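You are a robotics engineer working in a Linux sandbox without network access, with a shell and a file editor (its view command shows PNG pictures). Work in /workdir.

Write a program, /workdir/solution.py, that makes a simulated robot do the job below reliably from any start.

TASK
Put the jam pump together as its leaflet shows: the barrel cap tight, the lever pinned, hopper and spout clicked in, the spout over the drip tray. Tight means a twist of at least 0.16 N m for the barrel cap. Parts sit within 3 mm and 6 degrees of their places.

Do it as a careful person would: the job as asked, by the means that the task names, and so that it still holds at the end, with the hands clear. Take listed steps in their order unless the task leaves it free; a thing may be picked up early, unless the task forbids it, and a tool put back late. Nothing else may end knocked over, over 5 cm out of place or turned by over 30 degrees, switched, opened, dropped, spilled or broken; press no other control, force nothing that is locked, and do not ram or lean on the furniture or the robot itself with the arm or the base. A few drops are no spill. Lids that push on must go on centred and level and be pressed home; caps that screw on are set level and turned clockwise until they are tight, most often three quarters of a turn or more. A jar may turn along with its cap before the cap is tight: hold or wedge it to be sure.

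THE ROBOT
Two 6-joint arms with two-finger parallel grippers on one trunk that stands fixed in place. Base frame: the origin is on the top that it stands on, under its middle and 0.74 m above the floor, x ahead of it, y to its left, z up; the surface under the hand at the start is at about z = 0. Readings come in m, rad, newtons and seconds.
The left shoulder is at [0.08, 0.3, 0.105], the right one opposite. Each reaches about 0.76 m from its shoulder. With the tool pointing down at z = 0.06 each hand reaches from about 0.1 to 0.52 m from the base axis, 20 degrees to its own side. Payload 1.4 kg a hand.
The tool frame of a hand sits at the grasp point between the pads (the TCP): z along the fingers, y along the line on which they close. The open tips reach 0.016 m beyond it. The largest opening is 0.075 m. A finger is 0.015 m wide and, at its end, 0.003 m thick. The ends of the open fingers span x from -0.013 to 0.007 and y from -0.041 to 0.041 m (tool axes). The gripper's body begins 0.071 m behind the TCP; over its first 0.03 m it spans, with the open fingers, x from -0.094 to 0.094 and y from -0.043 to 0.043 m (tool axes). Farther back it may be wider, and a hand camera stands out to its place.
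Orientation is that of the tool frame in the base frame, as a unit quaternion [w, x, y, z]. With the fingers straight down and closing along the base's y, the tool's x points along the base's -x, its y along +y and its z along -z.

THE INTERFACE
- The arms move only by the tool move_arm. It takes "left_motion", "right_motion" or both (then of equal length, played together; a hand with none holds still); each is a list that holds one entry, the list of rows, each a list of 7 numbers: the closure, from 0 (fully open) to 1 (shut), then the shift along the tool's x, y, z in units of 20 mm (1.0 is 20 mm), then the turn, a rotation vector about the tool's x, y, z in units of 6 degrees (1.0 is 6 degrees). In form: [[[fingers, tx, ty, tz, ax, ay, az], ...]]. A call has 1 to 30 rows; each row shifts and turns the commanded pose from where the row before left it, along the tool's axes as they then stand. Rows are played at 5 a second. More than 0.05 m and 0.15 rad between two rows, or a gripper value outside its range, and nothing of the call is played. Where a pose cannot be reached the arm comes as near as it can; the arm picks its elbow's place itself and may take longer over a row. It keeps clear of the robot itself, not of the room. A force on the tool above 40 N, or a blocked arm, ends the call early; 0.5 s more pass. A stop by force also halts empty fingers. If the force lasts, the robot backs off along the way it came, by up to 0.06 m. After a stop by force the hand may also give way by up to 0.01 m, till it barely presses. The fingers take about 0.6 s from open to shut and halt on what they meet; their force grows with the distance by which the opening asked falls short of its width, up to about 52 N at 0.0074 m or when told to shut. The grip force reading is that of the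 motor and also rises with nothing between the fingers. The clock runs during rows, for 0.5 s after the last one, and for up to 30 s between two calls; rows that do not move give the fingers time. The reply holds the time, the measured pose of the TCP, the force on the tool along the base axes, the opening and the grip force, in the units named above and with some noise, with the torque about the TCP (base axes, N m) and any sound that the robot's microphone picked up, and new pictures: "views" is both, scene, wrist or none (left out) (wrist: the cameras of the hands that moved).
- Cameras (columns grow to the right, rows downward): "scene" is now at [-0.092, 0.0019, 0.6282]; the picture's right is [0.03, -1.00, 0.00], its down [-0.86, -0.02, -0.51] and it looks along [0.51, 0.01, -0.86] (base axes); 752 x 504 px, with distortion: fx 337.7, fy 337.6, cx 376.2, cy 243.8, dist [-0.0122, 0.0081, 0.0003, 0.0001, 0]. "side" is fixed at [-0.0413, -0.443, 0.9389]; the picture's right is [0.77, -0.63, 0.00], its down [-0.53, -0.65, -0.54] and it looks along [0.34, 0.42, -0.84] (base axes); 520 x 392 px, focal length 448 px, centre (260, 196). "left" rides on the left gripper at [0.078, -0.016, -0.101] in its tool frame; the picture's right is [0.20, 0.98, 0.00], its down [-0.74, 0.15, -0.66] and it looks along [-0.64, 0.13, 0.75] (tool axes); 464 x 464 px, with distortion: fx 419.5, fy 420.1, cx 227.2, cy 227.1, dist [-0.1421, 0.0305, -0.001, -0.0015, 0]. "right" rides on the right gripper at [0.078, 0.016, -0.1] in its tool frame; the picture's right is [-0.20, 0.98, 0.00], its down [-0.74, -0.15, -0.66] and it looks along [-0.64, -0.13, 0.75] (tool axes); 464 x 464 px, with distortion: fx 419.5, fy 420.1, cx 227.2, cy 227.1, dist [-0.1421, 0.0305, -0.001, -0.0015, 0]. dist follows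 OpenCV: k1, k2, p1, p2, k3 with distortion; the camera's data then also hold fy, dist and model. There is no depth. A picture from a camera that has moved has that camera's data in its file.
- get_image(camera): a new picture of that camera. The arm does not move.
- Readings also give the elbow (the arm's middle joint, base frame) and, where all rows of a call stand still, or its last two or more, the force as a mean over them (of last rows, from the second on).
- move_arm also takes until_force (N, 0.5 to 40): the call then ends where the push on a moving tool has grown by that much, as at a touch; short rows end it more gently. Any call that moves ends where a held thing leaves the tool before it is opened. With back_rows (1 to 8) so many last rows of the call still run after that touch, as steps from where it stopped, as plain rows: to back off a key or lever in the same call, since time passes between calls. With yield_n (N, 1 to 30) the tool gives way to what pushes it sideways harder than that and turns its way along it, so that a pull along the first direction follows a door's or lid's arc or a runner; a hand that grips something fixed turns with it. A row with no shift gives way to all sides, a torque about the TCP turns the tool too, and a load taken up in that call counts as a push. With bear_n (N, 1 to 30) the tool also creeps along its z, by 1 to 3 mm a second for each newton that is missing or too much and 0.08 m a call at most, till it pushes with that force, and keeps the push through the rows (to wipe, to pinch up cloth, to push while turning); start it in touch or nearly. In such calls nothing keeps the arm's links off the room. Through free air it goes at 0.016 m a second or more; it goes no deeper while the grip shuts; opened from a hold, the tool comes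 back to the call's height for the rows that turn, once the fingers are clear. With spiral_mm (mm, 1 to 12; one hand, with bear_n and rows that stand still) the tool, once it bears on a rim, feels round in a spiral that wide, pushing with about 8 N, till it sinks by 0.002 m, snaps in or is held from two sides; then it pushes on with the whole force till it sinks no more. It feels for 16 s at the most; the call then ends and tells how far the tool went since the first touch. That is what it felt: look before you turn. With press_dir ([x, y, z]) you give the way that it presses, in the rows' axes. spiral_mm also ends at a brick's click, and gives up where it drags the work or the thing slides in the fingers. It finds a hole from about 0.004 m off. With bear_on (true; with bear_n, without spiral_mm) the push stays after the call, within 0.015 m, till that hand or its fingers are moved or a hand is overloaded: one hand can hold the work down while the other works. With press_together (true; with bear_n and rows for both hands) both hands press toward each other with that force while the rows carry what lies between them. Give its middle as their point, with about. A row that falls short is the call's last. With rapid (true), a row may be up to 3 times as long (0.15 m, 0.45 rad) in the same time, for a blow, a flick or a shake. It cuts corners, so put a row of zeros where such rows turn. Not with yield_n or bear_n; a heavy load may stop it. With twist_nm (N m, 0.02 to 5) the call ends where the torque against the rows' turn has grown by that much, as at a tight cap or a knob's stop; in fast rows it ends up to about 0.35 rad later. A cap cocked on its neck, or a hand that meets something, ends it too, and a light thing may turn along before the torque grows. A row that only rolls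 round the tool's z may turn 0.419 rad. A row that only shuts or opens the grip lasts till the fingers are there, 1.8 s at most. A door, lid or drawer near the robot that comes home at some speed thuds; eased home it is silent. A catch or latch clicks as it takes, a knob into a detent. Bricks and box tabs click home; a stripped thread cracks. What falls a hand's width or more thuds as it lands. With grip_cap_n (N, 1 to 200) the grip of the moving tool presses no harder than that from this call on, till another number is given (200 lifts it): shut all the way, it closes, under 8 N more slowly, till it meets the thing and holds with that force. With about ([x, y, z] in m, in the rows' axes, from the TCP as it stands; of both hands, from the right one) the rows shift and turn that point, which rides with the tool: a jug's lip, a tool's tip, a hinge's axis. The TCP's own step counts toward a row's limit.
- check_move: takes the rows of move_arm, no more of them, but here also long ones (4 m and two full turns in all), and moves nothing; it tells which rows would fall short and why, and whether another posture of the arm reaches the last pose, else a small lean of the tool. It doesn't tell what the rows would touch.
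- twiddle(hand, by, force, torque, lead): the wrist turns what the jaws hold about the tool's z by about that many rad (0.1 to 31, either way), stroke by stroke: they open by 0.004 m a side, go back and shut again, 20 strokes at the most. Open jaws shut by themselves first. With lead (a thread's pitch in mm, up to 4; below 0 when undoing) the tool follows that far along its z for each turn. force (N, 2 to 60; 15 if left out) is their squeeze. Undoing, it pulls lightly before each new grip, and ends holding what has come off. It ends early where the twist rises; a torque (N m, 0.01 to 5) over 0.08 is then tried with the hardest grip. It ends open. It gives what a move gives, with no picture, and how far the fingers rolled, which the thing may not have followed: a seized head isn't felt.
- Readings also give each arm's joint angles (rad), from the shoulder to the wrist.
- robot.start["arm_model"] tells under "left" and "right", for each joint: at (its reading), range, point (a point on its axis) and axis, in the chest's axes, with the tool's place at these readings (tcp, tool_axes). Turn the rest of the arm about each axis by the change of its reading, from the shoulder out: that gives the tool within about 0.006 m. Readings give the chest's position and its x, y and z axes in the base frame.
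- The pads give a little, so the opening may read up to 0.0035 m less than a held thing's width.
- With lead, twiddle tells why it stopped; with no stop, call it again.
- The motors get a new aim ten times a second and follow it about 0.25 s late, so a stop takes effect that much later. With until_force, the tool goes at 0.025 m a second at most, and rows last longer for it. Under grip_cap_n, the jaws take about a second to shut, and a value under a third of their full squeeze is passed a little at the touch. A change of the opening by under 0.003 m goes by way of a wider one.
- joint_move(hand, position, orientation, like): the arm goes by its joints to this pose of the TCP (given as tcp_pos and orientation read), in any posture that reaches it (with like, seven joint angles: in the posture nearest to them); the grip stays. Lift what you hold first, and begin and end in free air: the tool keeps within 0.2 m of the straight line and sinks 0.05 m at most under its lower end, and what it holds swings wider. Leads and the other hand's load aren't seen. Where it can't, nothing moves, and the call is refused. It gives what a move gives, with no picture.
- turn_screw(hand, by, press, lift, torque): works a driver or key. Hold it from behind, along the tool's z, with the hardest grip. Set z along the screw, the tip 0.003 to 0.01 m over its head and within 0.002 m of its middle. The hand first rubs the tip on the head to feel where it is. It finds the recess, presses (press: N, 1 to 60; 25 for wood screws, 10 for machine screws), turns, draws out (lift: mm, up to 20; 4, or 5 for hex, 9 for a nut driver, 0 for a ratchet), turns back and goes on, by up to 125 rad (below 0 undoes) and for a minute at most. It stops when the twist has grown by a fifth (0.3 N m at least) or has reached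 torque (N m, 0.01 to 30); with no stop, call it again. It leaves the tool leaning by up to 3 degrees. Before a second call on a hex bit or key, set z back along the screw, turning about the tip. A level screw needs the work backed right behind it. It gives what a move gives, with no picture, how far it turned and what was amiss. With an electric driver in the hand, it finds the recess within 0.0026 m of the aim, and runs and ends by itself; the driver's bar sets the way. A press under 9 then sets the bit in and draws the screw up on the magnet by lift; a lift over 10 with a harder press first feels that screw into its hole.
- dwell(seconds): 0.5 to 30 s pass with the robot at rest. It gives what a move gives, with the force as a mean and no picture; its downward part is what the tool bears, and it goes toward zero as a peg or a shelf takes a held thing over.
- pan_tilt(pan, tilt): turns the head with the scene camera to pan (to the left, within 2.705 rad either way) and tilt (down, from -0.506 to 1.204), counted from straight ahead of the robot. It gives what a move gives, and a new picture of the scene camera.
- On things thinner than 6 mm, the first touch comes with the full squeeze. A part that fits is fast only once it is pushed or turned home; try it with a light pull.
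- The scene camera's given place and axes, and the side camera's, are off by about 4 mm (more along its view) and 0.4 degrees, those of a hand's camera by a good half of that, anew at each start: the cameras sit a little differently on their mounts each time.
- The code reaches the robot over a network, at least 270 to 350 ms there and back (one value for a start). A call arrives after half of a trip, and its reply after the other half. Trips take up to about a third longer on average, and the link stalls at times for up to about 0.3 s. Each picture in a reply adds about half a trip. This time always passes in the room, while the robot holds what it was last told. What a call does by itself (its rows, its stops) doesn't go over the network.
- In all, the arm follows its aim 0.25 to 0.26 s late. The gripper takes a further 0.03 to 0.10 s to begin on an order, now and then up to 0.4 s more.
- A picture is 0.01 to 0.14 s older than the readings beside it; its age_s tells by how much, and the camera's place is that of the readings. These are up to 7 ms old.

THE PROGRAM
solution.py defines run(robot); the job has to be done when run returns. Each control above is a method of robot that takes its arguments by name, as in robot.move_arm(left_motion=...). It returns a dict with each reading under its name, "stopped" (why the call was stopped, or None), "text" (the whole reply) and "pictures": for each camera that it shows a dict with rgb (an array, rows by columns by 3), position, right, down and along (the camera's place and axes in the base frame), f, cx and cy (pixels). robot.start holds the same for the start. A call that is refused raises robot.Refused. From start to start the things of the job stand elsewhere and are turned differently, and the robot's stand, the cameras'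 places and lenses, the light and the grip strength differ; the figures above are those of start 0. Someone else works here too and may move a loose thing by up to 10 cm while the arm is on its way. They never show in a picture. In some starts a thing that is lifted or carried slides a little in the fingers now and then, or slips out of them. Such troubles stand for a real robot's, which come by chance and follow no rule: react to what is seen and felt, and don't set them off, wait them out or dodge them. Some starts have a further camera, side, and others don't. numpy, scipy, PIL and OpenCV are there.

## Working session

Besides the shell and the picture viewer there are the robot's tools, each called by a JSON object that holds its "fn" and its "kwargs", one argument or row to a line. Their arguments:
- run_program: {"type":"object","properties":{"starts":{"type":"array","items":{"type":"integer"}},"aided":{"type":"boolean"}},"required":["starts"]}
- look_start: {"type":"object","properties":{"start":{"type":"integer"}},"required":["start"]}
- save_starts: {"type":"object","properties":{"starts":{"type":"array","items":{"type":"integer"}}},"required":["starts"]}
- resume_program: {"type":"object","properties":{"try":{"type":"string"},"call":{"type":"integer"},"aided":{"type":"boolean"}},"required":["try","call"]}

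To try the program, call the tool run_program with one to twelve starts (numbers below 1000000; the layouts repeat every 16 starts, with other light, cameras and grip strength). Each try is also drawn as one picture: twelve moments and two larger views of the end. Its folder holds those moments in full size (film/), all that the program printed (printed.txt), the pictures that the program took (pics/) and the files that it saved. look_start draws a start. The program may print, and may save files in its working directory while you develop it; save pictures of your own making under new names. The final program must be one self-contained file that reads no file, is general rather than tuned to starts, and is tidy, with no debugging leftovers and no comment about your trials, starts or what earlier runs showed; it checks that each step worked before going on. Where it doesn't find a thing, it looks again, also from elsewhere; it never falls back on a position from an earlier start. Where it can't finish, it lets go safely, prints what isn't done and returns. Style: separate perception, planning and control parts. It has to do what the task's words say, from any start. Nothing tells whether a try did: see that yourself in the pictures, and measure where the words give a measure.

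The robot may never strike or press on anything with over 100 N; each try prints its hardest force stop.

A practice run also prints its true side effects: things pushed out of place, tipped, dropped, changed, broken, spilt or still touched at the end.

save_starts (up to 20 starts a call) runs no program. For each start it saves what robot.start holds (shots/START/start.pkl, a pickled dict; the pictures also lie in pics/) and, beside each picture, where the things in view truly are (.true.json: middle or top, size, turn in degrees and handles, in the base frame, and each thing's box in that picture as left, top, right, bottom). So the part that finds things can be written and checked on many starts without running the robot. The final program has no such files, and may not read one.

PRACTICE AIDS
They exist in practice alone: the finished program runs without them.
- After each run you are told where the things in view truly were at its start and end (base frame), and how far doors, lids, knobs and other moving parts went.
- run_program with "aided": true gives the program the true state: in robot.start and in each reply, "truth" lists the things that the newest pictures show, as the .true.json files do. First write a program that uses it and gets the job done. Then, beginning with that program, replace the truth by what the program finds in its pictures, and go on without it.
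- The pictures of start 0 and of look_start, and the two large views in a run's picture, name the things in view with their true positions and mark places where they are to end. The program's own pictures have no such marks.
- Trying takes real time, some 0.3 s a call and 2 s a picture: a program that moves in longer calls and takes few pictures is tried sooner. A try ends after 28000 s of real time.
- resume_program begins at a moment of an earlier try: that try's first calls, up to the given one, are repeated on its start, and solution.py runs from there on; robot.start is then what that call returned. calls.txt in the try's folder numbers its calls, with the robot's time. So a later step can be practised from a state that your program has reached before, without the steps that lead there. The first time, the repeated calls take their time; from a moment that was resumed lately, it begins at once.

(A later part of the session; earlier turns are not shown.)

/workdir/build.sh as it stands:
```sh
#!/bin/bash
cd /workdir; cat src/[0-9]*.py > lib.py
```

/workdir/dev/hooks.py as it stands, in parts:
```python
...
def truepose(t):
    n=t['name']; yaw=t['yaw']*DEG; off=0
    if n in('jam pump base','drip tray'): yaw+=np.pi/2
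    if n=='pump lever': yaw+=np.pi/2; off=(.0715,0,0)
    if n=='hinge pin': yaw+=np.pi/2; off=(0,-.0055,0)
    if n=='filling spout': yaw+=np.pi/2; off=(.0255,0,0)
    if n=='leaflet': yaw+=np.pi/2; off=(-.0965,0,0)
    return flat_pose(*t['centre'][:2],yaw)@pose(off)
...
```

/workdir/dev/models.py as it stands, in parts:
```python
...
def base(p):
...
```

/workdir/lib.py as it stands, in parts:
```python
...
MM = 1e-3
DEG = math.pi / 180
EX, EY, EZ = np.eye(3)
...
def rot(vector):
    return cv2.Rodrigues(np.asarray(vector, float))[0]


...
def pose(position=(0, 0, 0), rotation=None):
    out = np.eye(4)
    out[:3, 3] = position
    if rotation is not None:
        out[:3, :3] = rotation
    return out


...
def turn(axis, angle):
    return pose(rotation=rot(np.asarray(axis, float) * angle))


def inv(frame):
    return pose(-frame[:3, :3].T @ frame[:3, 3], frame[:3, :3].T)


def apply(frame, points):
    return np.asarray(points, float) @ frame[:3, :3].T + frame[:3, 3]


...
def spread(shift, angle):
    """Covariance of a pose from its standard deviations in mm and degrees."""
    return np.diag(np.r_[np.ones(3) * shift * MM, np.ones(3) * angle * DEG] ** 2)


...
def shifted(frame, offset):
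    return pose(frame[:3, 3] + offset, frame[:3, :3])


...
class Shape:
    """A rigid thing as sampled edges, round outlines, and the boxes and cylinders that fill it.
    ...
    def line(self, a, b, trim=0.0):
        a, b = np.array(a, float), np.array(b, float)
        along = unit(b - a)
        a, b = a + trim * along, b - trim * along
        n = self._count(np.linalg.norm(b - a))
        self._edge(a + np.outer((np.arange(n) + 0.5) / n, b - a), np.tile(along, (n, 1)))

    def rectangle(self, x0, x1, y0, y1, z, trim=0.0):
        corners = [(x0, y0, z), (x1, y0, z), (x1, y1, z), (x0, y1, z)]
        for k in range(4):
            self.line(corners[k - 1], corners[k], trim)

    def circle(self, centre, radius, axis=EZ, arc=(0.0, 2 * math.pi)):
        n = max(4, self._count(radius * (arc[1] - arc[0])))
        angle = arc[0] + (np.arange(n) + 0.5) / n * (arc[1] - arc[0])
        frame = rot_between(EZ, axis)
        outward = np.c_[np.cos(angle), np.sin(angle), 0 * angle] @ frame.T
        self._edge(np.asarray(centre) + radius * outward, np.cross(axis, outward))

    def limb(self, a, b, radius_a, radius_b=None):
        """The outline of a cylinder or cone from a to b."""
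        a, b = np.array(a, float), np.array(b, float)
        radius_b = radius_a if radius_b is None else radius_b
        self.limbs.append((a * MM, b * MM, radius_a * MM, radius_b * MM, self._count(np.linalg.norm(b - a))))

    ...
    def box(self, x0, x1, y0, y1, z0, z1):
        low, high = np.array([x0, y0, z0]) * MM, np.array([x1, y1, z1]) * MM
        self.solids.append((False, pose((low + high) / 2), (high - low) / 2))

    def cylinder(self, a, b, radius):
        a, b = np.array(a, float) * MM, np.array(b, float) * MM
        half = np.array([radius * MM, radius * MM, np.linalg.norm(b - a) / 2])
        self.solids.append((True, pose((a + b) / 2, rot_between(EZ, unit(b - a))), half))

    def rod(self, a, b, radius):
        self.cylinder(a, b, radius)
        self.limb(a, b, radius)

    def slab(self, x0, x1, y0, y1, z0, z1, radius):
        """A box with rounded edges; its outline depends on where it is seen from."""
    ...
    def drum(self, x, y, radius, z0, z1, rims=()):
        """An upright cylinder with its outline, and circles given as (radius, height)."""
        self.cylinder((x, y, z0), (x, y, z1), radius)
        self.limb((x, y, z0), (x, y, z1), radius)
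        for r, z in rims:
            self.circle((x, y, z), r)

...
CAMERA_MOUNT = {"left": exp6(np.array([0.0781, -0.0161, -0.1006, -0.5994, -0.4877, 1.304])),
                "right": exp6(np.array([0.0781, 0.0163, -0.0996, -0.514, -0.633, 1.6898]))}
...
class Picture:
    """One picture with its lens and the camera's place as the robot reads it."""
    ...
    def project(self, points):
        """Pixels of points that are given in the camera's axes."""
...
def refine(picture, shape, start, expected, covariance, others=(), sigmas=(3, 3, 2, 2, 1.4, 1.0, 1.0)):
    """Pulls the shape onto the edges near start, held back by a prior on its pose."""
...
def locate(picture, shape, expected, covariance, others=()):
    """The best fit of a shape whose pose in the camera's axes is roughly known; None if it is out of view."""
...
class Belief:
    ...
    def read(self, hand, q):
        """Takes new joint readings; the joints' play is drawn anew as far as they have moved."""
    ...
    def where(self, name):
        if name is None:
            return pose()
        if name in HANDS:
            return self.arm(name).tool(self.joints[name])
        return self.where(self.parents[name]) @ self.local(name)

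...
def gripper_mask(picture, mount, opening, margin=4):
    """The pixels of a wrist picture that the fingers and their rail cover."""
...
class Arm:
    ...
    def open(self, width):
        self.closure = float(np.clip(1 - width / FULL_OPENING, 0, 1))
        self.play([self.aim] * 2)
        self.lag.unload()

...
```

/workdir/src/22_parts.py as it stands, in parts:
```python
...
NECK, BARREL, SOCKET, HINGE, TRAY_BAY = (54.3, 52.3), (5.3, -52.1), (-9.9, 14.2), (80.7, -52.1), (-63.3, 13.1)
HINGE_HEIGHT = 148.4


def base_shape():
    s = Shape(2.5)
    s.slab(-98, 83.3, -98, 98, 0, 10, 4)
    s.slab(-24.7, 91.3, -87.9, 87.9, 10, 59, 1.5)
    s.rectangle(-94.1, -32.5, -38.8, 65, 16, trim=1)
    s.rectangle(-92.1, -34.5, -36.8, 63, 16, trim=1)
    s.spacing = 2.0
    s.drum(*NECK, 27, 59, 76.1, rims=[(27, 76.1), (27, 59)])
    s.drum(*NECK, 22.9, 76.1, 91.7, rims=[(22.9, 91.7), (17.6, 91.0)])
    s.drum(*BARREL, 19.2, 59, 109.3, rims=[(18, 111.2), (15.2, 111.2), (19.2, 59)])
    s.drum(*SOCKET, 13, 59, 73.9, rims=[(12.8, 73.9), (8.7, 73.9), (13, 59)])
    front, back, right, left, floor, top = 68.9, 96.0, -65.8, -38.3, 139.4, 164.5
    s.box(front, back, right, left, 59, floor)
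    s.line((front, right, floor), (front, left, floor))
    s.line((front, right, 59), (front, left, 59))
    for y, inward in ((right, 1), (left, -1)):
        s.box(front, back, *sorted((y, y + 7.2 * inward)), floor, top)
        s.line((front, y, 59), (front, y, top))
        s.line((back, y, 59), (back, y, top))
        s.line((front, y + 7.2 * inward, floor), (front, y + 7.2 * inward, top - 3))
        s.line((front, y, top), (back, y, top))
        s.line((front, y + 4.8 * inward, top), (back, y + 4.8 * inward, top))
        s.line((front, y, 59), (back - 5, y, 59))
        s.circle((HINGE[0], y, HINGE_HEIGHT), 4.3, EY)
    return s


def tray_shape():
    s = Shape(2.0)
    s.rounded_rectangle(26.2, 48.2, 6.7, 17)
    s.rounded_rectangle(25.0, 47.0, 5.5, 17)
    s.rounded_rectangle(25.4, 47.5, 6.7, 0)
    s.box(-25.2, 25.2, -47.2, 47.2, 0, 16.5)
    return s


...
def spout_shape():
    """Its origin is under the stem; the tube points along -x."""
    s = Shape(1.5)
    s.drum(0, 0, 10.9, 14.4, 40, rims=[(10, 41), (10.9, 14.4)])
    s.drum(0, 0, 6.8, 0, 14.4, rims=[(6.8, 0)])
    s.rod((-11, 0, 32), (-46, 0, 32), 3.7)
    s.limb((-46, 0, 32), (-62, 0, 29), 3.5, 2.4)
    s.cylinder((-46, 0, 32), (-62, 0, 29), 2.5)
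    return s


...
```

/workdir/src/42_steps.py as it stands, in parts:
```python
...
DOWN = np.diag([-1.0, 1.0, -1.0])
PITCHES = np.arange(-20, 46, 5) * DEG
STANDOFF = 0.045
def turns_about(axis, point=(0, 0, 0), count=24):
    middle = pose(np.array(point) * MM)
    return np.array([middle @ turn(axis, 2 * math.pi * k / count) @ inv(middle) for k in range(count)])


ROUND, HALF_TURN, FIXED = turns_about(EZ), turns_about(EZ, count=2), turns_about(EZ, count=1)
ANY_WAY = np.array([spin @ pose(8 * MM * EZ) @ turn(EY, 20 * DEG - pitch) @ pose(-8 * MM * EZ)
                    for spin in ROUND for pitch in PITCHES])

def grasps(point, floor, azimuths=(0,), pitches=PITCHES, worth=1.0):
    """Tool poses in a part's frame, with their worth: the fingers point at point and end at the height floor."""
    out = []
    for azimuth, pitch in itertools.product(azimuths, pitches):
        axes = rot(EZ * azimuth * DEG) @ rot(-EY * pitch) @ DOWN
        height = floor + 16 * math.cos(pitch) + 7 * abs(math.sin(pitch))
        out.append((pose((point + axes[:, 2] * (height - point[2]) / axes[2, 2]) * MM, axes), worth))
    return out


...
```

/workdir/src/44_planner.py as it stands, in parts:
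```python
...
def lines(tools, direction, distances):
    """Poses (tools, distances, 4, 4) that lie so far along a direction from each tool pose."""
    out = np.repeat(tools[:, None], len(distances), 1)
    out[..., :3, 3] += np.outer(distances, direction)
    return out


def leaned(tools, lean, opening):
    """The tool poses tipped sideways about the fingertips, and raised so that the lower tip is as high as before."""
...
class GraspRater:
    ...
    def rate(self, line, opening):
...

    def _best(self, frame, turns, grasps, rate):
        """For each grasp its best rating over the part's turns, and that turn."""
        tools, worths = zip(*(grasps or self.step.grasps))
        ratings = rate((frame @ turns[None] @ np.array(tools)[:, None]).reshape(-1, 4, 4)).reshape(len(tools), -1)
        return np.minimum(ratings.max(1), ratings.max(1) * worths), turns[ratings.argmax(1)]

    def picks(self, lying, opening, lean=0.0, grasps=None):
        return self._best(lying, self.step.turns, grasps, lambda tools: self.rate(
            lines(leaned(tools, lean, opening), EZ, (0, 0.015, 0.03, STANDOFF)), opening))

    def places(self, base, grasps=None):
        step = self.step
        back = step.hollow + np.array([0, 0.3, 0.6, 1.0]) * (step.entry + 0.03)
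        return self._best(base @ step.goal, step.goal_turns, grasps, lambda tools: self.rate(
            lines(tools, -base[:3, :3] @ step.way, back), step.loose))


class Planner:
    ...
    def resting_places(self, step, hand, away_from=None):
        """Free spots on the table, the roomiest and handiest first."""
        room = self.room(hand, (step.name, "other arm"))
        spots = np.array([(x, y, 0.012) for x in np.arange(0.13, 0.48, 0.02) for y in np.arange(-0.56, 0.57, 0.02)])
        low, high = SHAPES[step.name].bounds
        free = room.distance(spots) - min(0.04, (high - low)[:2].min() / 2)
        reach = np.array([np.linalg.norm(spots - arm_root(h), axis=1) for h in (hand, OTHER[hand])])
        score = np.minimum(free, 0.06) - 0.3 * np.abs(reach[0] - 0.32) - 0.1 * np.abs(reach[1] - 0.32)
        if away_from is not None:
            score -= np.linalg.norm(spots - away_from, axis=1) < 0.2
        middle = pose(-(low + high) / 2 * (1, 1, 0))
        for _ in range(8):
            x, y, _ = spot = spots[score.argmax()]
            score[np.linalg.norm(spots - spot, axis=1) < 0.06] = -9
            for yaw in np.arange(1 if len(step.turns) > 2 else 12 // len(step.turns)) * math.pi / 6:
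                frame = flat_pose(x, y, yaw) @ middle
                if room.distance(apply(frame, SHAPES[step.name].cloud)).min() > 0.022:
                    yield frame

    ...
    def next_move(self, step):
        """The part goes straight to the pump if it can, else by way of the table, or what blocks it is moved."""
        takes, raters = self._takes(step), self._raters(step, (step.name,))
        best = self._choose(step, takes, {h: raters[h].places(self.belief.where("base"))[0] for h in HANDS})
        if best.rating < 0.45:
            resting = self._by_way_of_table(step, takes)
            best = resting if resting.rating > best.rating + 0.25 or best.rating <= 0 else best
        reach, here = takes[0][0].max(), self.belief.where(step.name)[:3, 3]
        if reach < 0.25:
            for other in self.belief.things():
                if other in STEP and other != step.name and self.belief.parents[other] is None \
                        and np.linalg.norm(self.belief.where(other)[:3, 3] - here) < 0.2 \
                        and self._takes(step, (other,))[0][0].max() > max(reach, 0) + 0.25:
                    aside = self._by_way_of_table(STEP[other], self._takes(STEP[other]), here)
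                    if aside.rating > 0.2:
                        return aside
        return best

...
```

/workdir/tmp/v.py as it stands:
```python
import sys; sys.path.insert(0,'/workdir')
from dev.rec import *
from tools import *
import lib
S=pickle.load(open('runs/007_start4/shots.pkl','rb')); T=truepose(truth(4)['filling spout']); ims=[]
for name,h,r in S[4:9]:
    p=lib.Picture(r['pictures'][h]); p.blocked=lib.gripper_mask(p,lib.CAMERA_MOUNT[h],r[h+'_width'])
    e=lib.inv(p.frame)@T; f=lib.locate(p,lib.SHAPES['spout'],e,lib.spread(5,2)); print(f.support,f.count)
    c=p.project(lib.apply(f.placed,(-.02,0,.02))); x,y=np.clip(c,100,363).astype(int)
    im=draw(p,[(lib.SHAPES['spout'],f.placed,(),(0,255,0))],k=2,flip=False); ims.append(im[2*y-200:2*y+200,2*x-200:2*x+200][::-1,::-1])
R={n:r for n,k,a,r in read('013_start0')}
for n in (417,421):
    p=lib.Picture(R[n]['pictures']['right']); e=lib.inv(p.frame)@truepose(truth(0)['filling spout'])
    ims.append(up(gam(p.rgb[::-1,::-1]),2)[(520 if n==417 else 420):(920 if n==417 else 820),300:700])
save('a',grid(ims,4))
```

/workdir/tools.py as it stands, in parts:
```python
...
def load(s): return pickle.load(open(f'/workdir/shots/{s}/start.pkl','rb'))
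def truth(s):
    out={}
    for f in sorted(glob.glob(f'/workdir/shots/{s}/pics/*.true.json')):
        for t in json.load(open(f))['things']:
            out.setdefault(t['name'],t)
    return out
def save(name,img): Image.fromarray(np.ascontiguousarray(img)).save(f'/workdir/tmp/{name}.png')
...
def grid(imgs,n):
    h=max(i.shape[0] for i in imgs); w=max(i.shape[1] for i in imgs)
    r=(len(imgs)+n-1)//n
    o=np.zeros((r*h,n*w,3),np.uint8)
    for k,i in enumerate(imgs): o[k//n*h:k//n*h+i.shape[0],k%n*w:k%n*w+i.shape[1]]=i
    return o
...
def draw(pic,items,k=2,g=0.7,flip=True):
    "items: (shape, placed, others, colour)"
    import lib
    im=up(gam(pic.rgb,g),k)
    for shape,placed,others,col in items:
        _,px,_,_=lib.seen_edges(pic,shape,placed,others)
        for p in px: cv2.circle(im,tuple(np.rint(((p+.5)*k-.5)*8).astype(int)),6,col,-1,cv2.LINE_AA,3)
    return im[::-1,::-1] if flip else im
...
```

View /workdir/tmp/a.png

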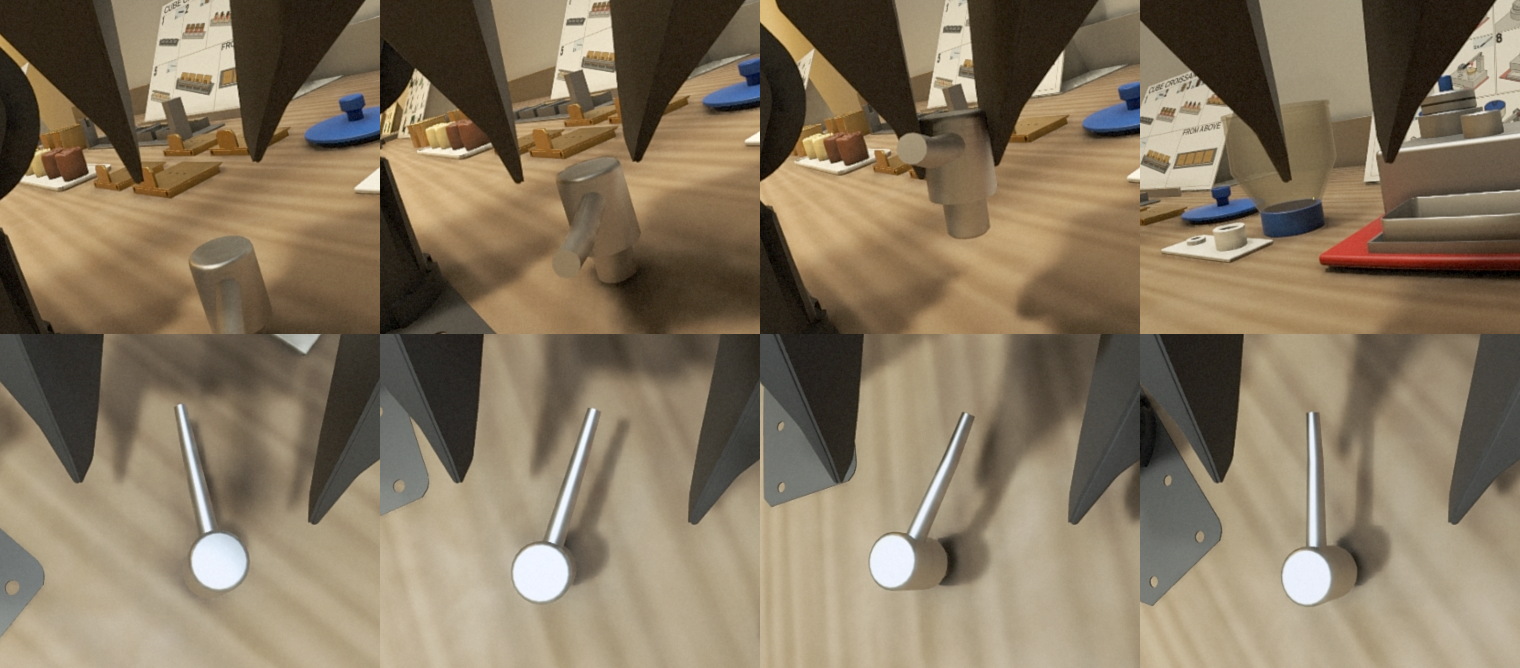

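```bash
cd /workdir && sed -i 's/; print(f.support,f.count)/\n    if f is None: continue/' tmp/v.py && python tmp/v.py && echo ok && grep -n "spout" dev/models.py | head; sed -n 1,96p dev/bundle.py | cut -c1-220
```

```text
ok
59:def spout(p):
69:MAKE={'jam pump base':base,'drip tray':tray,'valve ball':ball,'valve cage':cage,'pump piston':piston,'barrel cap':cap,'pump lever':lever,'hinge pin':pin,'filling spout':spout,'jam hopper':hopper,'hopper lid':lid}
73:'filling spout':dict(r=11,z0=12,h=41,tr=10.3,sr=7,za=33,xb=-45,zb=31,xc=-61,zc=26,ra=3.5,rb=3.5,rc=2.5),
82:    if n=='filling spout': yaw+=np.pi/2; off=(.0255,0,0)
import sys; sys.path.insert(0,'/workdir')
from dev.models import *
from dev.kincal import torques
# arm params: 6 offsets, 6 compliance, 6 mount
def camera(h,q,tau,a,slop): r=pose(arm_root(h)); return r@exp6(a[18:])@inv(r)@forward(h,q+a[:6]+a[6:12]*tau+slop[:6])@exp6(a[12:18])@MOUNT[h]
ASIG=np.r_[np.ones(6)*3*DEG,np.ones(6)*1*DEG,np.ones(3)*2.5*MM,np.ones(3)*.3*DEG,np.ones(3)*15*MM,.5*DEG,.5*DEG,.01*DEG]
class View:
    def __init__(s,r,h,start):
        s.h=h; s.start=start; s.q=qof(r,h); s.tau=torques(h,s.q); s.pic=Picture(r['pictures'][h]); s.pic.blocked=mask(s.pic,MOUNT[h],r[h+'_width'],7); s.slop=np.zeros(6); s.use=[]; s.r={k:v for k,v in r.items() if k!='pi
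class World:
    def __init__(s):
        s.P={k:dict(v) for k,v in P0.items()}; s.arm={}; s.poses={}; s.views=[]; s.fixed={'jam pump base':('pfront','py')}; s.slopsig=.4*DEG; s.dp={}; s.dimsig=2.
    def add(s,r,h,start):
        v=View(r,h,start); s.views.append(v); s.arm.setdefault((start,h),np.zeros(24))
        for n,t in truth(start).items():
            if n in MAKE: s.poses.setdefault((start,n),truepose(t)); s.dp.setdefault((start,n),np.zeros(3))
        return v
    def cam(s,v,a=None,slop=None): return camera(v.h,v.q,v.tau,s.arm[v.start,v.h] if a is None else a,v.slop if slop is None else slop)
    def obj(s,v,n,d=None):
        d=s.dp[v.start,n] if d is None else d; return s.poses[v.start,n]@flat_pose(*d)
    def shapes(s): s.sh={k:MAKE[k](s.P[k]) for k in MAKE}
    def others(s,v,n,C): return [(s.sh[k],inv(C)@s.obj(v,k),1*MM) for k in MAKE if k!=n and (v.start,k) in s.poses and k in('jam pump base','pump piston')]
    def step(s,sigma,free=()):
        s.shapes(); idx={}; N=0
        def alloc(k,n):
            nonlocal N; idx[k]=np.arange(N,N+n); N+=n
        names={n:[k for k in s.P[n] if k not in s.fixed.get(n,())] if n in free else [] for n in MAKE}
        for n in MAKE: alloc(n,len(names[n]))
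        for k in s.arm: alloc(('a',k),24)
        for k in s.dp: alloc(('p',k),3)
        for j,v in enumerate(s.views): alloc(j,6)
        H=np.zeros((N,N)); b=np.zeros(N)
        def prior(k,sig,val): H[idx[k],idx[k]]+=1/sig**2; b[idx[k]]-=val/sig**2
        for n in MAKE: prior(n,s.dimsig,np.array([s.P[n][k]-P0[n][k] for k in names[n]]))
        for k in s.arm: prior(('a',k),ASIG,s.arm[k])
        for k in s.dp: prior(('p',k),np.array([.0003,.0003,.3*DEG]) if 'base' in k[1] else np.array([.001,.001,.5*DEG]),s.dp[k])
        shs={n:[MAKE[n]({**s.P[n],k:s.P[n][k]+1e-3}) for k in names[n]] for n in MAKE}
        for j,v in enumerate(s.views):
            prior(j,s.slopsig,v.slop); C=s.cam(v); a=s.arm[v.start,v.h]; v.sup={}
            if not v.use: continue
            JC=np.array([log6(inv(C)@s.cam(v,a=a+1e-5*e)) for e in np.eye(24)]).T/1e-5; JC=np.c_[JC,JC[:,:6]]
            for n in v.use:
                t=inv(C)@s.obj(v,n); pts,px,nm,keep=seen_edges(v.pic,s.sh[n],t,s.others(v,n,C))
                if len(px)<8: continue
                off,w=nearest_edges(v.pic,px,nm,sigma); v.sup[n]=w.mean(); J6=edge_jacobian(v.pic,t,pts,nm)
                Jd=np.zeros((len(px),len(names[n])))
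                for k,s2 in enumerate(shs[n]):
                    q=s2.edges_from(inv(t)[:3,3])[0]
                    if len(q)==len(keep): Jd[:,k]=((v.pic.project(apply(t,q[keep]))-px)*nm).sum(1)/1e-3
                J=np.c_[Jd,-J6@adjoint(inv(t))@JC,J6[:,[0,1,5]]]; I=np.r_[idx[n],idx['a',(v.start,v.h)],idx[j],idx['p',(v.start,n)]]
                w=w/(1+len(w)/300); H[np.ix_(I,I)]+=J.T*w@J; b[I]+=J.T*w@off
        x=np.linalg.solve(H,b)
        for n in MAKE:
            for k,d in zip(names[n],x[idx[n]]): s.P[n][k]+=d
        for k in s.arm: s.arm[k]=s.arm[k]+x[idx['a',k]]
        for k in s.dp: s.dp[k]=s.dp[k]+x[idx['p',k]]
        for j,v in enumerate(s.views): v.slop=v.slop+x[idx[j]]
    def absorb(s,v,n,placed,info):
        "set the view's slop so that the shape lands where the fit put it"
        for _ in range(3):
            C=s.cam(v); t=inv(C)@s.obj(v,n)
            J=np.array([log6(inv(t)@inv(s.cam(v,slop=v.slop+1e-5*e))@s.obj(v,n)) for e in np.eye(6)]).T/1e-5
            v.slop=v.slop+np.linalg.solve(J.T@info@J+np.eye(6)/(1.5*DEG)**2,J.T@info@log6(inv(t)@placed)-v.slop/(1.5*DEG)**2)
    def search(s,v,n,reach,wide=1.):
        v.slop=np.zeros(6); C=s.cam(v); t0=inv(C)@s.obj(v,n); sh=s.sh[n]; cov=adjoint(inv(t0))@spread(4*wide,1*wide)@adjoint(inv(t0)).T; oth=s.others(v,n,C)
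        c=[x for a in ((-3,-1.5,0,1.5,3) if wide>1 else (-1,0,1)) for dz in ((-8,0,8) if wide>1 else (0,)) for x in best_shifts(v.pic,sh,pose((0,0,dz*MM))@turn(EZ,a*DEG)@t0,reach,oth,count=2)]
        if not c: return None
        c.sort(key=lambda x:-x[0]); f=max((refine(v.pic,sh,x[1],t0,cov,oth,sigmas=sg) for x in c[:4] for sg in ((5,5,4,4,3,3,3,2,2,2,1.4,1.4,1,1),)),key=lambda f:f.support)
        s.absorb(v,n,f.placed,f.information); return f
    def dump(s,name):
        pickle.dump((s.P,s.arm,s.dp,[(v.slop,v.use) for v in s.views]),open(f'tmp/{name}.pkl','wb'))
    def restore(s,name):
        s.P,s.arm,s.dp,L=pickle.load(open(f'tmp/{name}.pkl','rb'))
        for v,(a,b) in zip(s.views,L): v.slop,v.use=a,b
        s.shapes()
def world():
    W=World()
    for run,start in (('006',4),('007',4),('005',0)):
        for n,h,r in pickle.load(open(f'runs/{run}_start{start}/shots.pkl','rb')):
            if h in HANDS and h+'_width' in r: W.add(r,h,start).name=n
    W.shapes(); return W
B='jam pump base'
def report(W):
    for (st,h),a in W.arm.items(): print(st,h,'off',a[:6]/DEG,'c',a[6:12]/DEG,'m',a[12:15]/MM,a[15:18]/DEG,'root',a[18:21]/MM,a[21:23]/DEG,'slop',np.array([v.slop for v in W.views if v.h==h and v.start==st and v.use]+[np
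def dims(W,n): print(n,{k:round(float(x),1) for k,x in W.P[n].items()},W.dp[4,n]*1000,W.dp[0,n]*1000)
if __name__=='__main__':
    W=world(); V=W.views[:60]
    W.arm[4,'right'][[1,2,3,5]]=np.array([-.5,-.5,-4.2,-3.2])*DEG; W.arm[4,'right'][18:22]=[-.0197,.0036,-.0036,.01]
    W.arm[4,'left'][:6]=np.array([.2,-.2,.7,.5,1.2,.6])*DEG; W.arm[4,'left'][18:23]=[.006,-.001,-.004,-.003,-.01]
    for rnd in range(2):
        for v in V:
            f=W.search(v,B,16); v.use=[B] if f and f.support>.55 else []
        W.slopsig=(.3,.1)[rnd]*DEG
        for sg in (3,2,2,1.5,1.5,1,1,1): W.step(sg,[B])
        print(np.mean([v.sup.get(B,0) for v in V])); report(W); dims(W,B)
    W.dump('w1')
```

View /workdir/tmp/a.png

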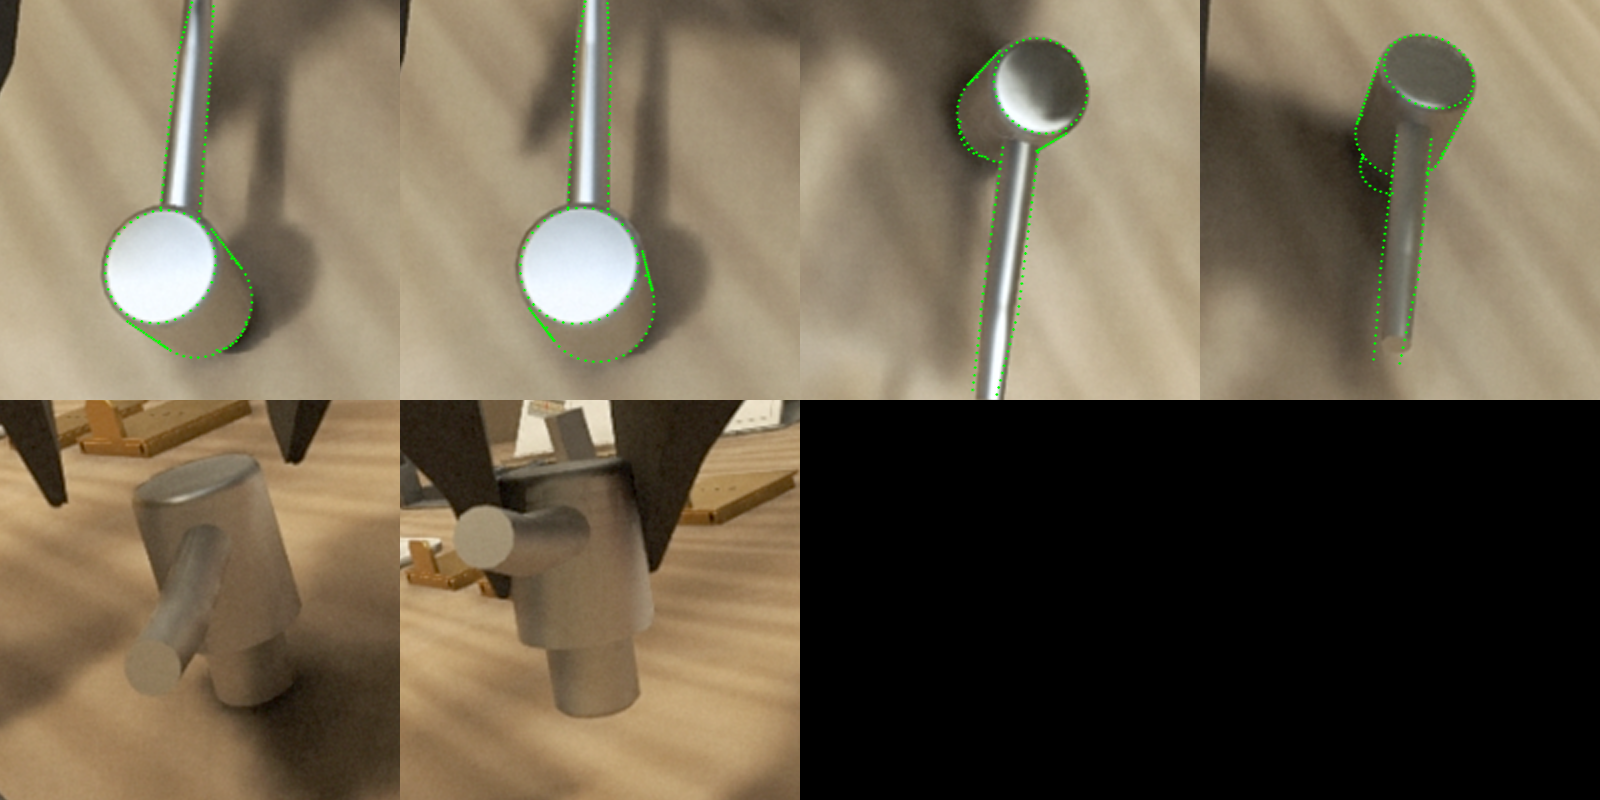

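```bash
cd /workdir && cat > tmp/v.py <<'E'
import sys; sys.path.insert(0,'/workdir')
from dev.rec import *
from tools import *
import lib
from lib import *
def make(p):
    s=lib.Shape(1.5)
    s.drum(0,0,p['r'],p['z0'],40,rims=[(p['tr'],41),(p['r'],p['z0'])]); s.drum(0,0,p['sr'],0,p['z0'],rims=[(p['sr'],0)])
    s.rod((-11,0,p['za']),(p['xb'],0,p['zb']),p['ra']); s.limb((p['xb'],0,p['zb']),(-62,0,p['zc']),p['ra'],p['rc']); s.cylinder((p['xb'],0,p['zb']),(-62,0,p['zc']),p['rc']); s.circle((-62,0,p['zc']),p['rc'],EX)
    return s
P=dict(r=10.9,z0=14.4,tr=10,sr=7,za=32,zb=32,zc=32,xb=-46,ra=3.7,rc=2.5)
S=pickle.load(open('runs/007_start4/shots.pkl','rb')); T=truepose(truth(4)['filling spout']); V=[]
R={n:r for n,k,a,r in read('013_start0')}; T0=truepose(truth(0)['filling spout'])
L=[(h,r,T) for _,h,r in S[:9]]+[('right',R[417],T0),('right',R[421],shifted(T0,.045*EZ)),('right',R[423],None)]
for h,r,t in L:
    p=lib.Picture(r['pictures'][h]); p.blocked=lib.gripper_mask(p,lib.CAMERA_MOUNT[h],r[h+'_width'],6)
    e=inv(p.frame)@t if t is not None else V[-1][1]; cov=spread(6,2.5); f=locate(p,make(P),e,cov)
    if f: V.append([p,f.placed]); print('%.2f'%f.support,f.count)
def score(P,upd=False):
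    sh=make(P); t=[]
    for v in V:
        f=refine(v[0],sh,v[1],v[1],spread(2,2),sigmas=(3,2,2,1.5,1.5,1.2)); t.append(f.support)
        if upd: v[1]=f.placed
    return np.array(t)
W=np.ones(len(V)); W[-4:]=2.5
for step in (1.5,1,.5,.3):
    best=score(P,True)@W
    for k in P:
        for d in (1,-1):
            for _ in range(4):
                Q={**P,k:P[k]+d*step*(3 if k=='xb' else .3 if k[0] in 'rts' else 1)}; sc=score(Q)@W
                if sc<=best: break
                P,best=Q,score(Q,True)@W
    print(best/W.sum(),{k:round(x,1) for k,x in P.items()})
print(score(P)*100); ims=[]
for p,pl in V[-4:]:
    c=p.project(apply(pl,(-.02,0,.02))); x,y=np.clip(c,100,363).astype(int)
    im=draw(p,[(make(P),pl,(),(0,255,0))],k=2,flip=False); ims.append(im[2*y-200:2*y+200,2*x-170:2*x+170][::-1,::-1])
save('a',grid(ims,4))
E
python tmp/v.py
```

```text
0.77 142
0.82 137
0.81 182
0.84 187
0.77 183
0.75 177
0.78 179
0.71 188
0.48 196
0.43 146
0.39 199
0.6791290013965559 {'r': 11.3, 'z0': 14.4, 'tr': 10, 'sr': 7.5, 'za': 32, 'zb': 32, 'zc': 32, 'xb': -41.5, 'ra': 3.7, 'rc': 2.5}
0.6914205860204415 {'r': 11.3, 'z0': 14.4, 'tr': 10, 'sr': 7.2, 'za': 32, 'zb': 32, 'zc': 34, 'xb': -35.5, 'ra': 3.7, 'rc': 2.8}
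0.7007712540154084 {'r': 11.2, 'z0': 14.4, 'tr': 9.8, 'sr': 7.0, 'za': 31.5, 'zb': 32, 'zc': 34.5, 'xb': -35.5, 'ra': 3.7, 'rc': 2.8}
0.7029162366196546 {'r': 11.2, 'z0': 14.1, 'tr': 9.9, 'sr': 7.0, 'za': 31.5, 'zb': 32, 'zc': 34.5, 'xb': -35.5, 'ra': 3.7, 'rc': 2.8}
[83.53 88.81 87.39 90.14 84.14 80.81 87.87 78.92 57.06 52.34 46.68]
```

View /workdir/tmp/a.png

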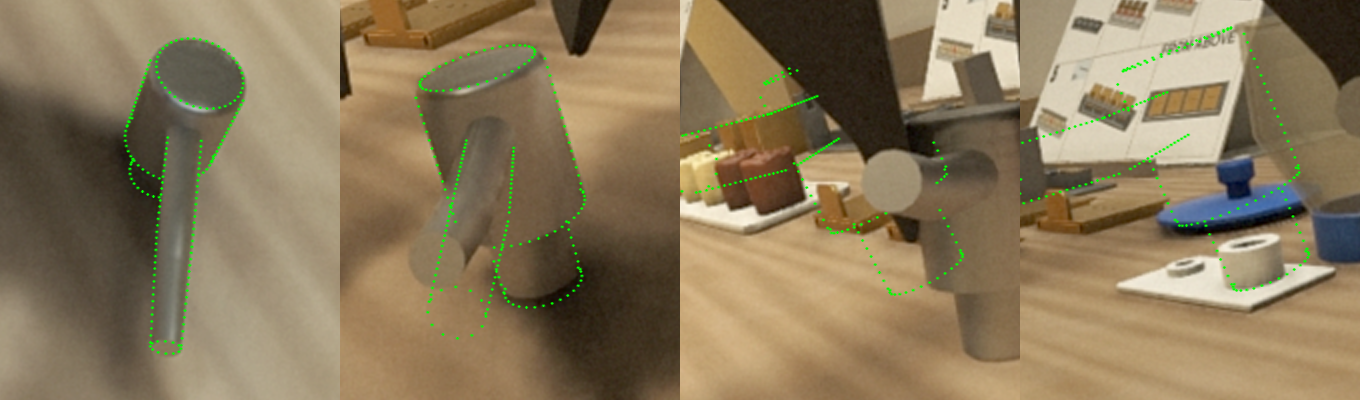

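```bash
cd /workdir && python - <<'E'
p='src/22_parts.py'; s=open(p).read()
a=s.index('def base_shape'); b=s.index('def tray_shape')
s=s[:a]+'''def base_shape():
    s = Shape(2.5)
    s.slab(-98, 83.3, -98, 98, 0.7, 10.7, 4)
    s.slab(-24.7, 91.3, -87.9, 87.9, 10.7, 59.7, 1.5)
    s.rectangle(-94.1, -32.5, -38.8, 65, 16.7, trim=1)
    s.rectangle(-92.1, -34.5, -36.8, 63, 16.7, trim=1)
    s.spacing, deck = 2.0, 59.7
    s.drum(*NECK, 27, deck, 76.8, rims=[(27, 76.8), (27, deck)])
    s.drum(*NECK, 22.9, 76.8, 92.3, rims=[(22.9, 92.3), (17.6, 91.6)])
    s.drum(*BARREL, 19.2, deck, 110, rims=[(18, 111.9), (15.2, 111.9), (19.2, deck)])
    s.drum(*SOCKET, 13, deck, 74.6, rims=[(12.8, 74.6), (8.7, 74.6), (13, deck)])
    front, back, right, left, floor, top = 68.9, 96.0, -65.8, -38.3, 140.0, 165.1
    s.box(front, back, right, left, deck, floor)
    s.line((front, right, floor), (front, left, floor))
    s.line((front, right, deck), (front, left, deck))
    for y, inward in ((right, 1), (left, -1)):
        s.box(front, back, *sorted((y, y + 7.2 * inward)), floor, top)
        s.line((front, y, deck), (front, y, top))
        s.line((back, y, deck), (back, y, top))
        s.line((front, y + 7.2 * inward, floor), (front, y + 7.2 * inward, top - 3))
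        s.line((front, y, top), (back, y, top))
        s.line((front, y + 4.8 * inward, top), (back, y + 4.8 * inward, top))
        s.line((front, y, deck), (back - 5, y, deck))
        s.circle((HINGE[0], y, HINGE_HEIGHT), 4.3, EY)
    return s


'''+s[b:]
s=s.replace('HINGE_HEIGHT = 148.4','HINGE_HEIGHT = 149.0')
s=s.replace('''    s.drum(0, 0, 10.9, 14.4, 40, rims=[(10, 41), (10.9, 14.4)])
    s.drum(0, 0, 6.8, 0, 14.4, rims=[(6.8, 0)])
    s.rod((-11, 0, 32), (-46, 0, 32), 3.7)
    s.limb((-46, 0, 32), (-62, 0, 29), 3.5, 2.4)
    s.cylinder((-46, 0, 32), (-62, 0, 29), 2.5)
''','''    s.drum(0, 0, 11.1, 14.2, 40, rims=[(9.9, 41), (11.1, 14.2)])
    s.drum(0, 0, 7, 0, 14.2, rims=[(7, 0)])
    s.rod((-11, 0, 33), (-40, 0, 33), 3.7)
    s.limb((-40, 0, 33), (-62, 0, 33), 3.7, 2.7)
    s.cylinder((-40, 0, 33), (-62, 0, 33), 2.7)
    s.circle((-62, 0, 33), 2.7, EX)
''')
open(p,'w').write(s)

p='src/42_steps.py'; s=open(p).read()
a=s.index('def grasps(')
s=s[:a]+'''def grasps(point, floor, azimuths=(0,), pitches=PITCHES, worth=(1.0, 1.0)):
    """Tool poses in a part's frame, with their worth for carrying and for fitting it.

    The fingers point at point and end at the height floor.
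    """
    out = []
    for azimuth, pitch in itertools.product(azimuths, pitches):
        axes = rot(EZ * azimuth * DEG) @ rot(-EY * pitch) @ DOWN
        height = floor + 16 * math.cos(pitch) + 7 * abs(math.sin(pitch))
        out.append((pose((point + axes[:, 2] * (height - point[2]) / axes[2, 2]) * MM, axes), worth))
    return out


def seat(place, height):
    return pose(np.array([*place, height]) * MM)


@dataclasses.dataclass
class Step:
    """How one part is held and where it goes; lengths in m, forces in N."""
    name: str
    goal: np.ndarray           # its pose in the base's frame
    entry: float               # how far before the goal it is still free of the pump
    inside: float              # how far before the goal it has surely found its opening
    grasps: list
    width: float               # its width between the pads
    turns: np.ndarray          # the turns that leave it as it lies
    goal_turns: np.ndarray     # the turns that it may have at the goal
    squeeze: float = 20.0
    push: float = 4.0
    spare: float = 0.024       # how much wider than the part the fingers come down
    way: tuple = (0, 0, -1)    # the direction in which it goes in
    tip: tuple = (0, 0, 0)     # the point of it that meets the pump
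    hollow: float = 0.0        # how far the fingers follow it into an opening
    clicks: bool = False

    @property
    def loose(self):
        return self.width + (0.004 if self.hollow else 0.009)


LEVER_GRASPS = [grasp for x, worth in ((-55, 1.0), (-85, 0.7), (-30, 0.7), (-118, 0.45))
                for grasp in grasps((x, 0, 10), 3, (0, 180), worth=(worth, worth))]
PIN_GRASPS = grasps((0, -12, 9.5), 2.5, (90,), PITCHES[5:]) + grasps((0, -12, 9.5), 2.5, (90,), PITCHES[:5], (1.0, 0.4)) \\
    + grasps((0, -12, 9.5), 2.5, (-90,), worth=(1.0, 0.15))
LEVER_SHORT = 0.004            # the lever comes down this far before the fork's rear stop
STEPS = [
    Step("tray", seat(TRAY_BAY, 11), 0.012, 0.0035, grasps((0, 47.6, 11), 5, (0, 180)) + grasps((25.6, 0, 11), 5, (90, -90)),
         0.0012, HALF_TURN, HALF_TURN, spare=0.016),
    Step("ball", seat(NECK, 84), 0.016, 0.0, grasps((0, 0, 8), 2.2, pitches=[20 * DEG]), 0.016, ANY_WAY, ANY_WAY,
         squeeze=10, push=0, hollow=0.009),
    Step("cage", seat(NECK, 78), 0.019, 0.009, grasps((0, 0, 24), 16), 0.0118, ROUND, ROUND),
    Step("piston", seat(BARREL, 60), 0.057, 0.046, grasps((0, 0, 70), 59), 0.0099, ROUND, ROUND, squeeze=30, push=8),
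    Step("cap", seat(BARREL, 105), 0.028, 0.0035, grasps((0, 0, 10), 3, pitches=PITCHES[7:13]), 0.0494, ROUND, ROUND),
    Step("lever", seat(HINGE, 140), 0.030, 0.015, LEVER_GRASPS, 0.0117, FIXED, FIXED, squeeze=45, tip=(-0.01, 0, 0)),
    Step("pin", seat((HINGE[0], -65.8), HINGE_HEIGHT - 9.5), 0.038, 0.029, PIN_GRASPS, 0.0205,
         FIXED, turns_about(EY, (0, 0, 9.5), 36), squeeze=35, push=16, way=(0, 1, 0), tip=(0, 0.03, 0.0095)),
    Step("spout", seat(SOCKET, 60.4), 0.019, 0.010, grasps((0, 0, 30), 19, (0, 15, -15, 180, 165, -165)), 0.0218,
         FIXED, FIXED, squeeze=50, push=30, clicks=True),
    Step("hopper", seat(NECK, 76.8), 0.021, 0.011, grasps((0, 45, 96), 86, (0, 180)), 0.0042, ROUND, ROUND,
         squeeze=52, push=28, spare=0.014, clicks=True),
    Step("lid", seat(NECK, 173.3), 0.013, 0.004, grasps((0, 0, 28), 17), 0.0214, ROUND, ROUND, squeeze=30, push=10),
]
STEP = {step.name: step for step in STEPS}
SPOUT_RESTS = [STEP["spout"].goal @ turn(EZ, angle * DEG) for angle in (-30, 30, -50, 50, -70, 70, -90, -105)]

'''
open(p,'w').write(s)

p='src/44_planner.py'; s=open(p).read()
s=s.replace('''    def _best(self, frame, turns, grasps, rate):
        """For each grasp its best rating over the part's turns, and that turn."""
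        tools, worths = zip(*(grasps or self.step.grasps))
        ratings = rate((frame @ turns[None] @ np.array(tools)[:, None]).reshape(-1, 4, 4)).reshape(len(tools), -1)
        return np.minimum(ratings.max(1), ratings.max(1) * worths), turns[ratings.argmax(1)]

    def picks(self, lying, opening, lean=0.0, grasps=None):
        return self._best(lying, self.step.turns, grasps, lambda tools: self.rate(
            lines(leaned(tools, lean, opening), EZ, (0, 0.015, 0.03, STANDOFF)), opening))

    def places(self, base, grasps=None):
        step = self.step
        back = step.hollow + np.array([0, 0.3, 0.6, 1.0]) * (step.entry + 0.03)
        return self._best(base @ step.goal, step.goal_turns, grasps, lambda tools: self.rate(
            lines(tools, -base[:3, :3] @ step.way, back), step.loose))
''','''    def _best(self, frame, turns, grasp, purpose, rate):
        """For each of the part's grasps, or for the given one, its best rating over the part's turns, and that turn."""
        tools, worths = map(np.array, zip(*(self.step.grasps if grasp is None else [(grasp, (1, 1))])))
        ratings = rate((frame @ turns[None] @ tools[:, None]).reshape(-1, 4, 4)).reshape(len(tools), -1)
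        return np.minimum(ratings.max(1), ratings.max(1) * worths[:, purpose]), turns[ratings.argmax(1)]

    def picks(self, lying, opening, lean=0.0, grasp=None):
        return self._best(lying, self.step.turns, grasp, 0, lambda tools: self.rate(
            lines(leaned(tools, lean, opening), EZ, (0, 0.015, 0.03, STANDOFF)), opening))

    def places(self, base, grasp=None):
        step = self.step
        back = step.hollow + np.array([0, 0.3, 0.6, 1.0]) * (step.entry + 0.03)
        return self._best(base @ step.goal, step.goal_turns, grasp, 1, lambda tools: self.rate(
            lines(tools, -base[:3, :3] @ step.way, back), step.loose))
''')
s=s.replace('''        """Free spots on the table, the roomiest and handiest first."""
''','''        """Free spots on the table, the roomiest and handiest first; the top-heavy spout rests in its socket."""
        if step.name == "spout":
            yield from (self.belief.where("base") @ rest for rest in SPOUT_RESTS)
            return
''')
s=s.replace("if other in STEP and other != step.name and self.belief.parents[other] is None","if other in STEP and other not in (step.name, \"spout\") and self.belief.parents[other] is None")
open(p,'w').write(s)
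E
./build.sh; TH=0.45 python dev/t_plan.py 2>&1 | grep -v '^[0-9]* lever' | cut -c1-130
```

```text
0 cage    0.43 left ('  80/ 25', array([-4.,  0., 33.])) open 35 False
0 spout   0.45 right ('  66/ 45/9', array([-5., -1., 35.])) open 35 (array([359.9 ,  16.28]), -25)
0 3.0s [143, 117]
1 1.6s [127, 107]
2 2.0s [149, 113]
3 spout   0.34 left ('  40/  5/9', array([-0.,  0., 36.])) open 35 False
3 1.2s [143, 99]
4 pin     0.86 left ('-119/ 35', array([-0., -5., 20.])) open 44 (array([167.88,  -3.68]), -30)
4 2.5s [149, 113]
5 spout   -0.83 left ('  -5/ 40', array([ 5.,  1., 36.])) open 45 (array([383.44, -58.43]), 61)
5 1.2s [145, 115]
6 pin     0.80 right ('  94/  0', array([  0., -12.,  18.])) open 44 (array([207.88, -43.68]), -30)
6 3.9s [110, 131]
7 cage    0.36 left (' -10/ 20', array([-3.,  0., 33.])) open 35 False
7 hopper  1.71 left (' -13/ 25', array([ -3.,  45., 103.])) open 18 (array([150.,   0.]), 0)
7 lid     1.24 left ('  36/ -5', array([ 0.,  0., 34.])) open 45 (array([150.,   0.]), 0)
7 3.1s [149, 113]
8 pin     0.20 right (' -86/  5', array([ -0., -11.,  19.])) open 44 False
8 4.1s [26, 43]
9 cage    0.53 left ('  57/-15', array([ 2.,  0., 33.])) open 35 (array([170., 100.]), 0)
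9 2.1s [154, 104]
10 cage    0.55 left ('  58/ -5', array([ 1.,  0., 33.])) open 35 (array([170.,  60.]), 0)
10 4.0s [143, 116]
11 ball    0.29 left ('  76/-20/-9', array([-4.,  0., 20.])) open 30 False
11 pin     0.42 right ('  78/ 15', array([ -0., -15.,  20.])) open 44 False
11 spout   1.26 left ('-132/ 45', array([-5.,  1., 35.])) open 45 (array([ 343.13, -165.53]), -26)
11 3.5s [92, 101]
12 cage    0.45 left (' -12/ 35', array([-6.,  0., 33.])) open 35 False
12 spout   0.77 left ('   2/-15', array([-2.,  0., 36.])) open 45 (array([372.61,  54.85]), -88)
12 2.6s [152, 111]
13 tray    1.26 left ('-106/ -5', array([-1., 48., 22.])) open 17 (array([130., -20.]), 30)
13 4.1s [16, 63]
14 0.9s [142, 114]
15 pin     0.24 right (' -87/ -5', array([  0., -13.,  19.])) open 44 False
15 spout   0.60 right ('   4/-15', array([-2.,  0., 36.])) open 45 (array([ 365.13, -366.53]), -66)
15 2.3s [7, 99]
```

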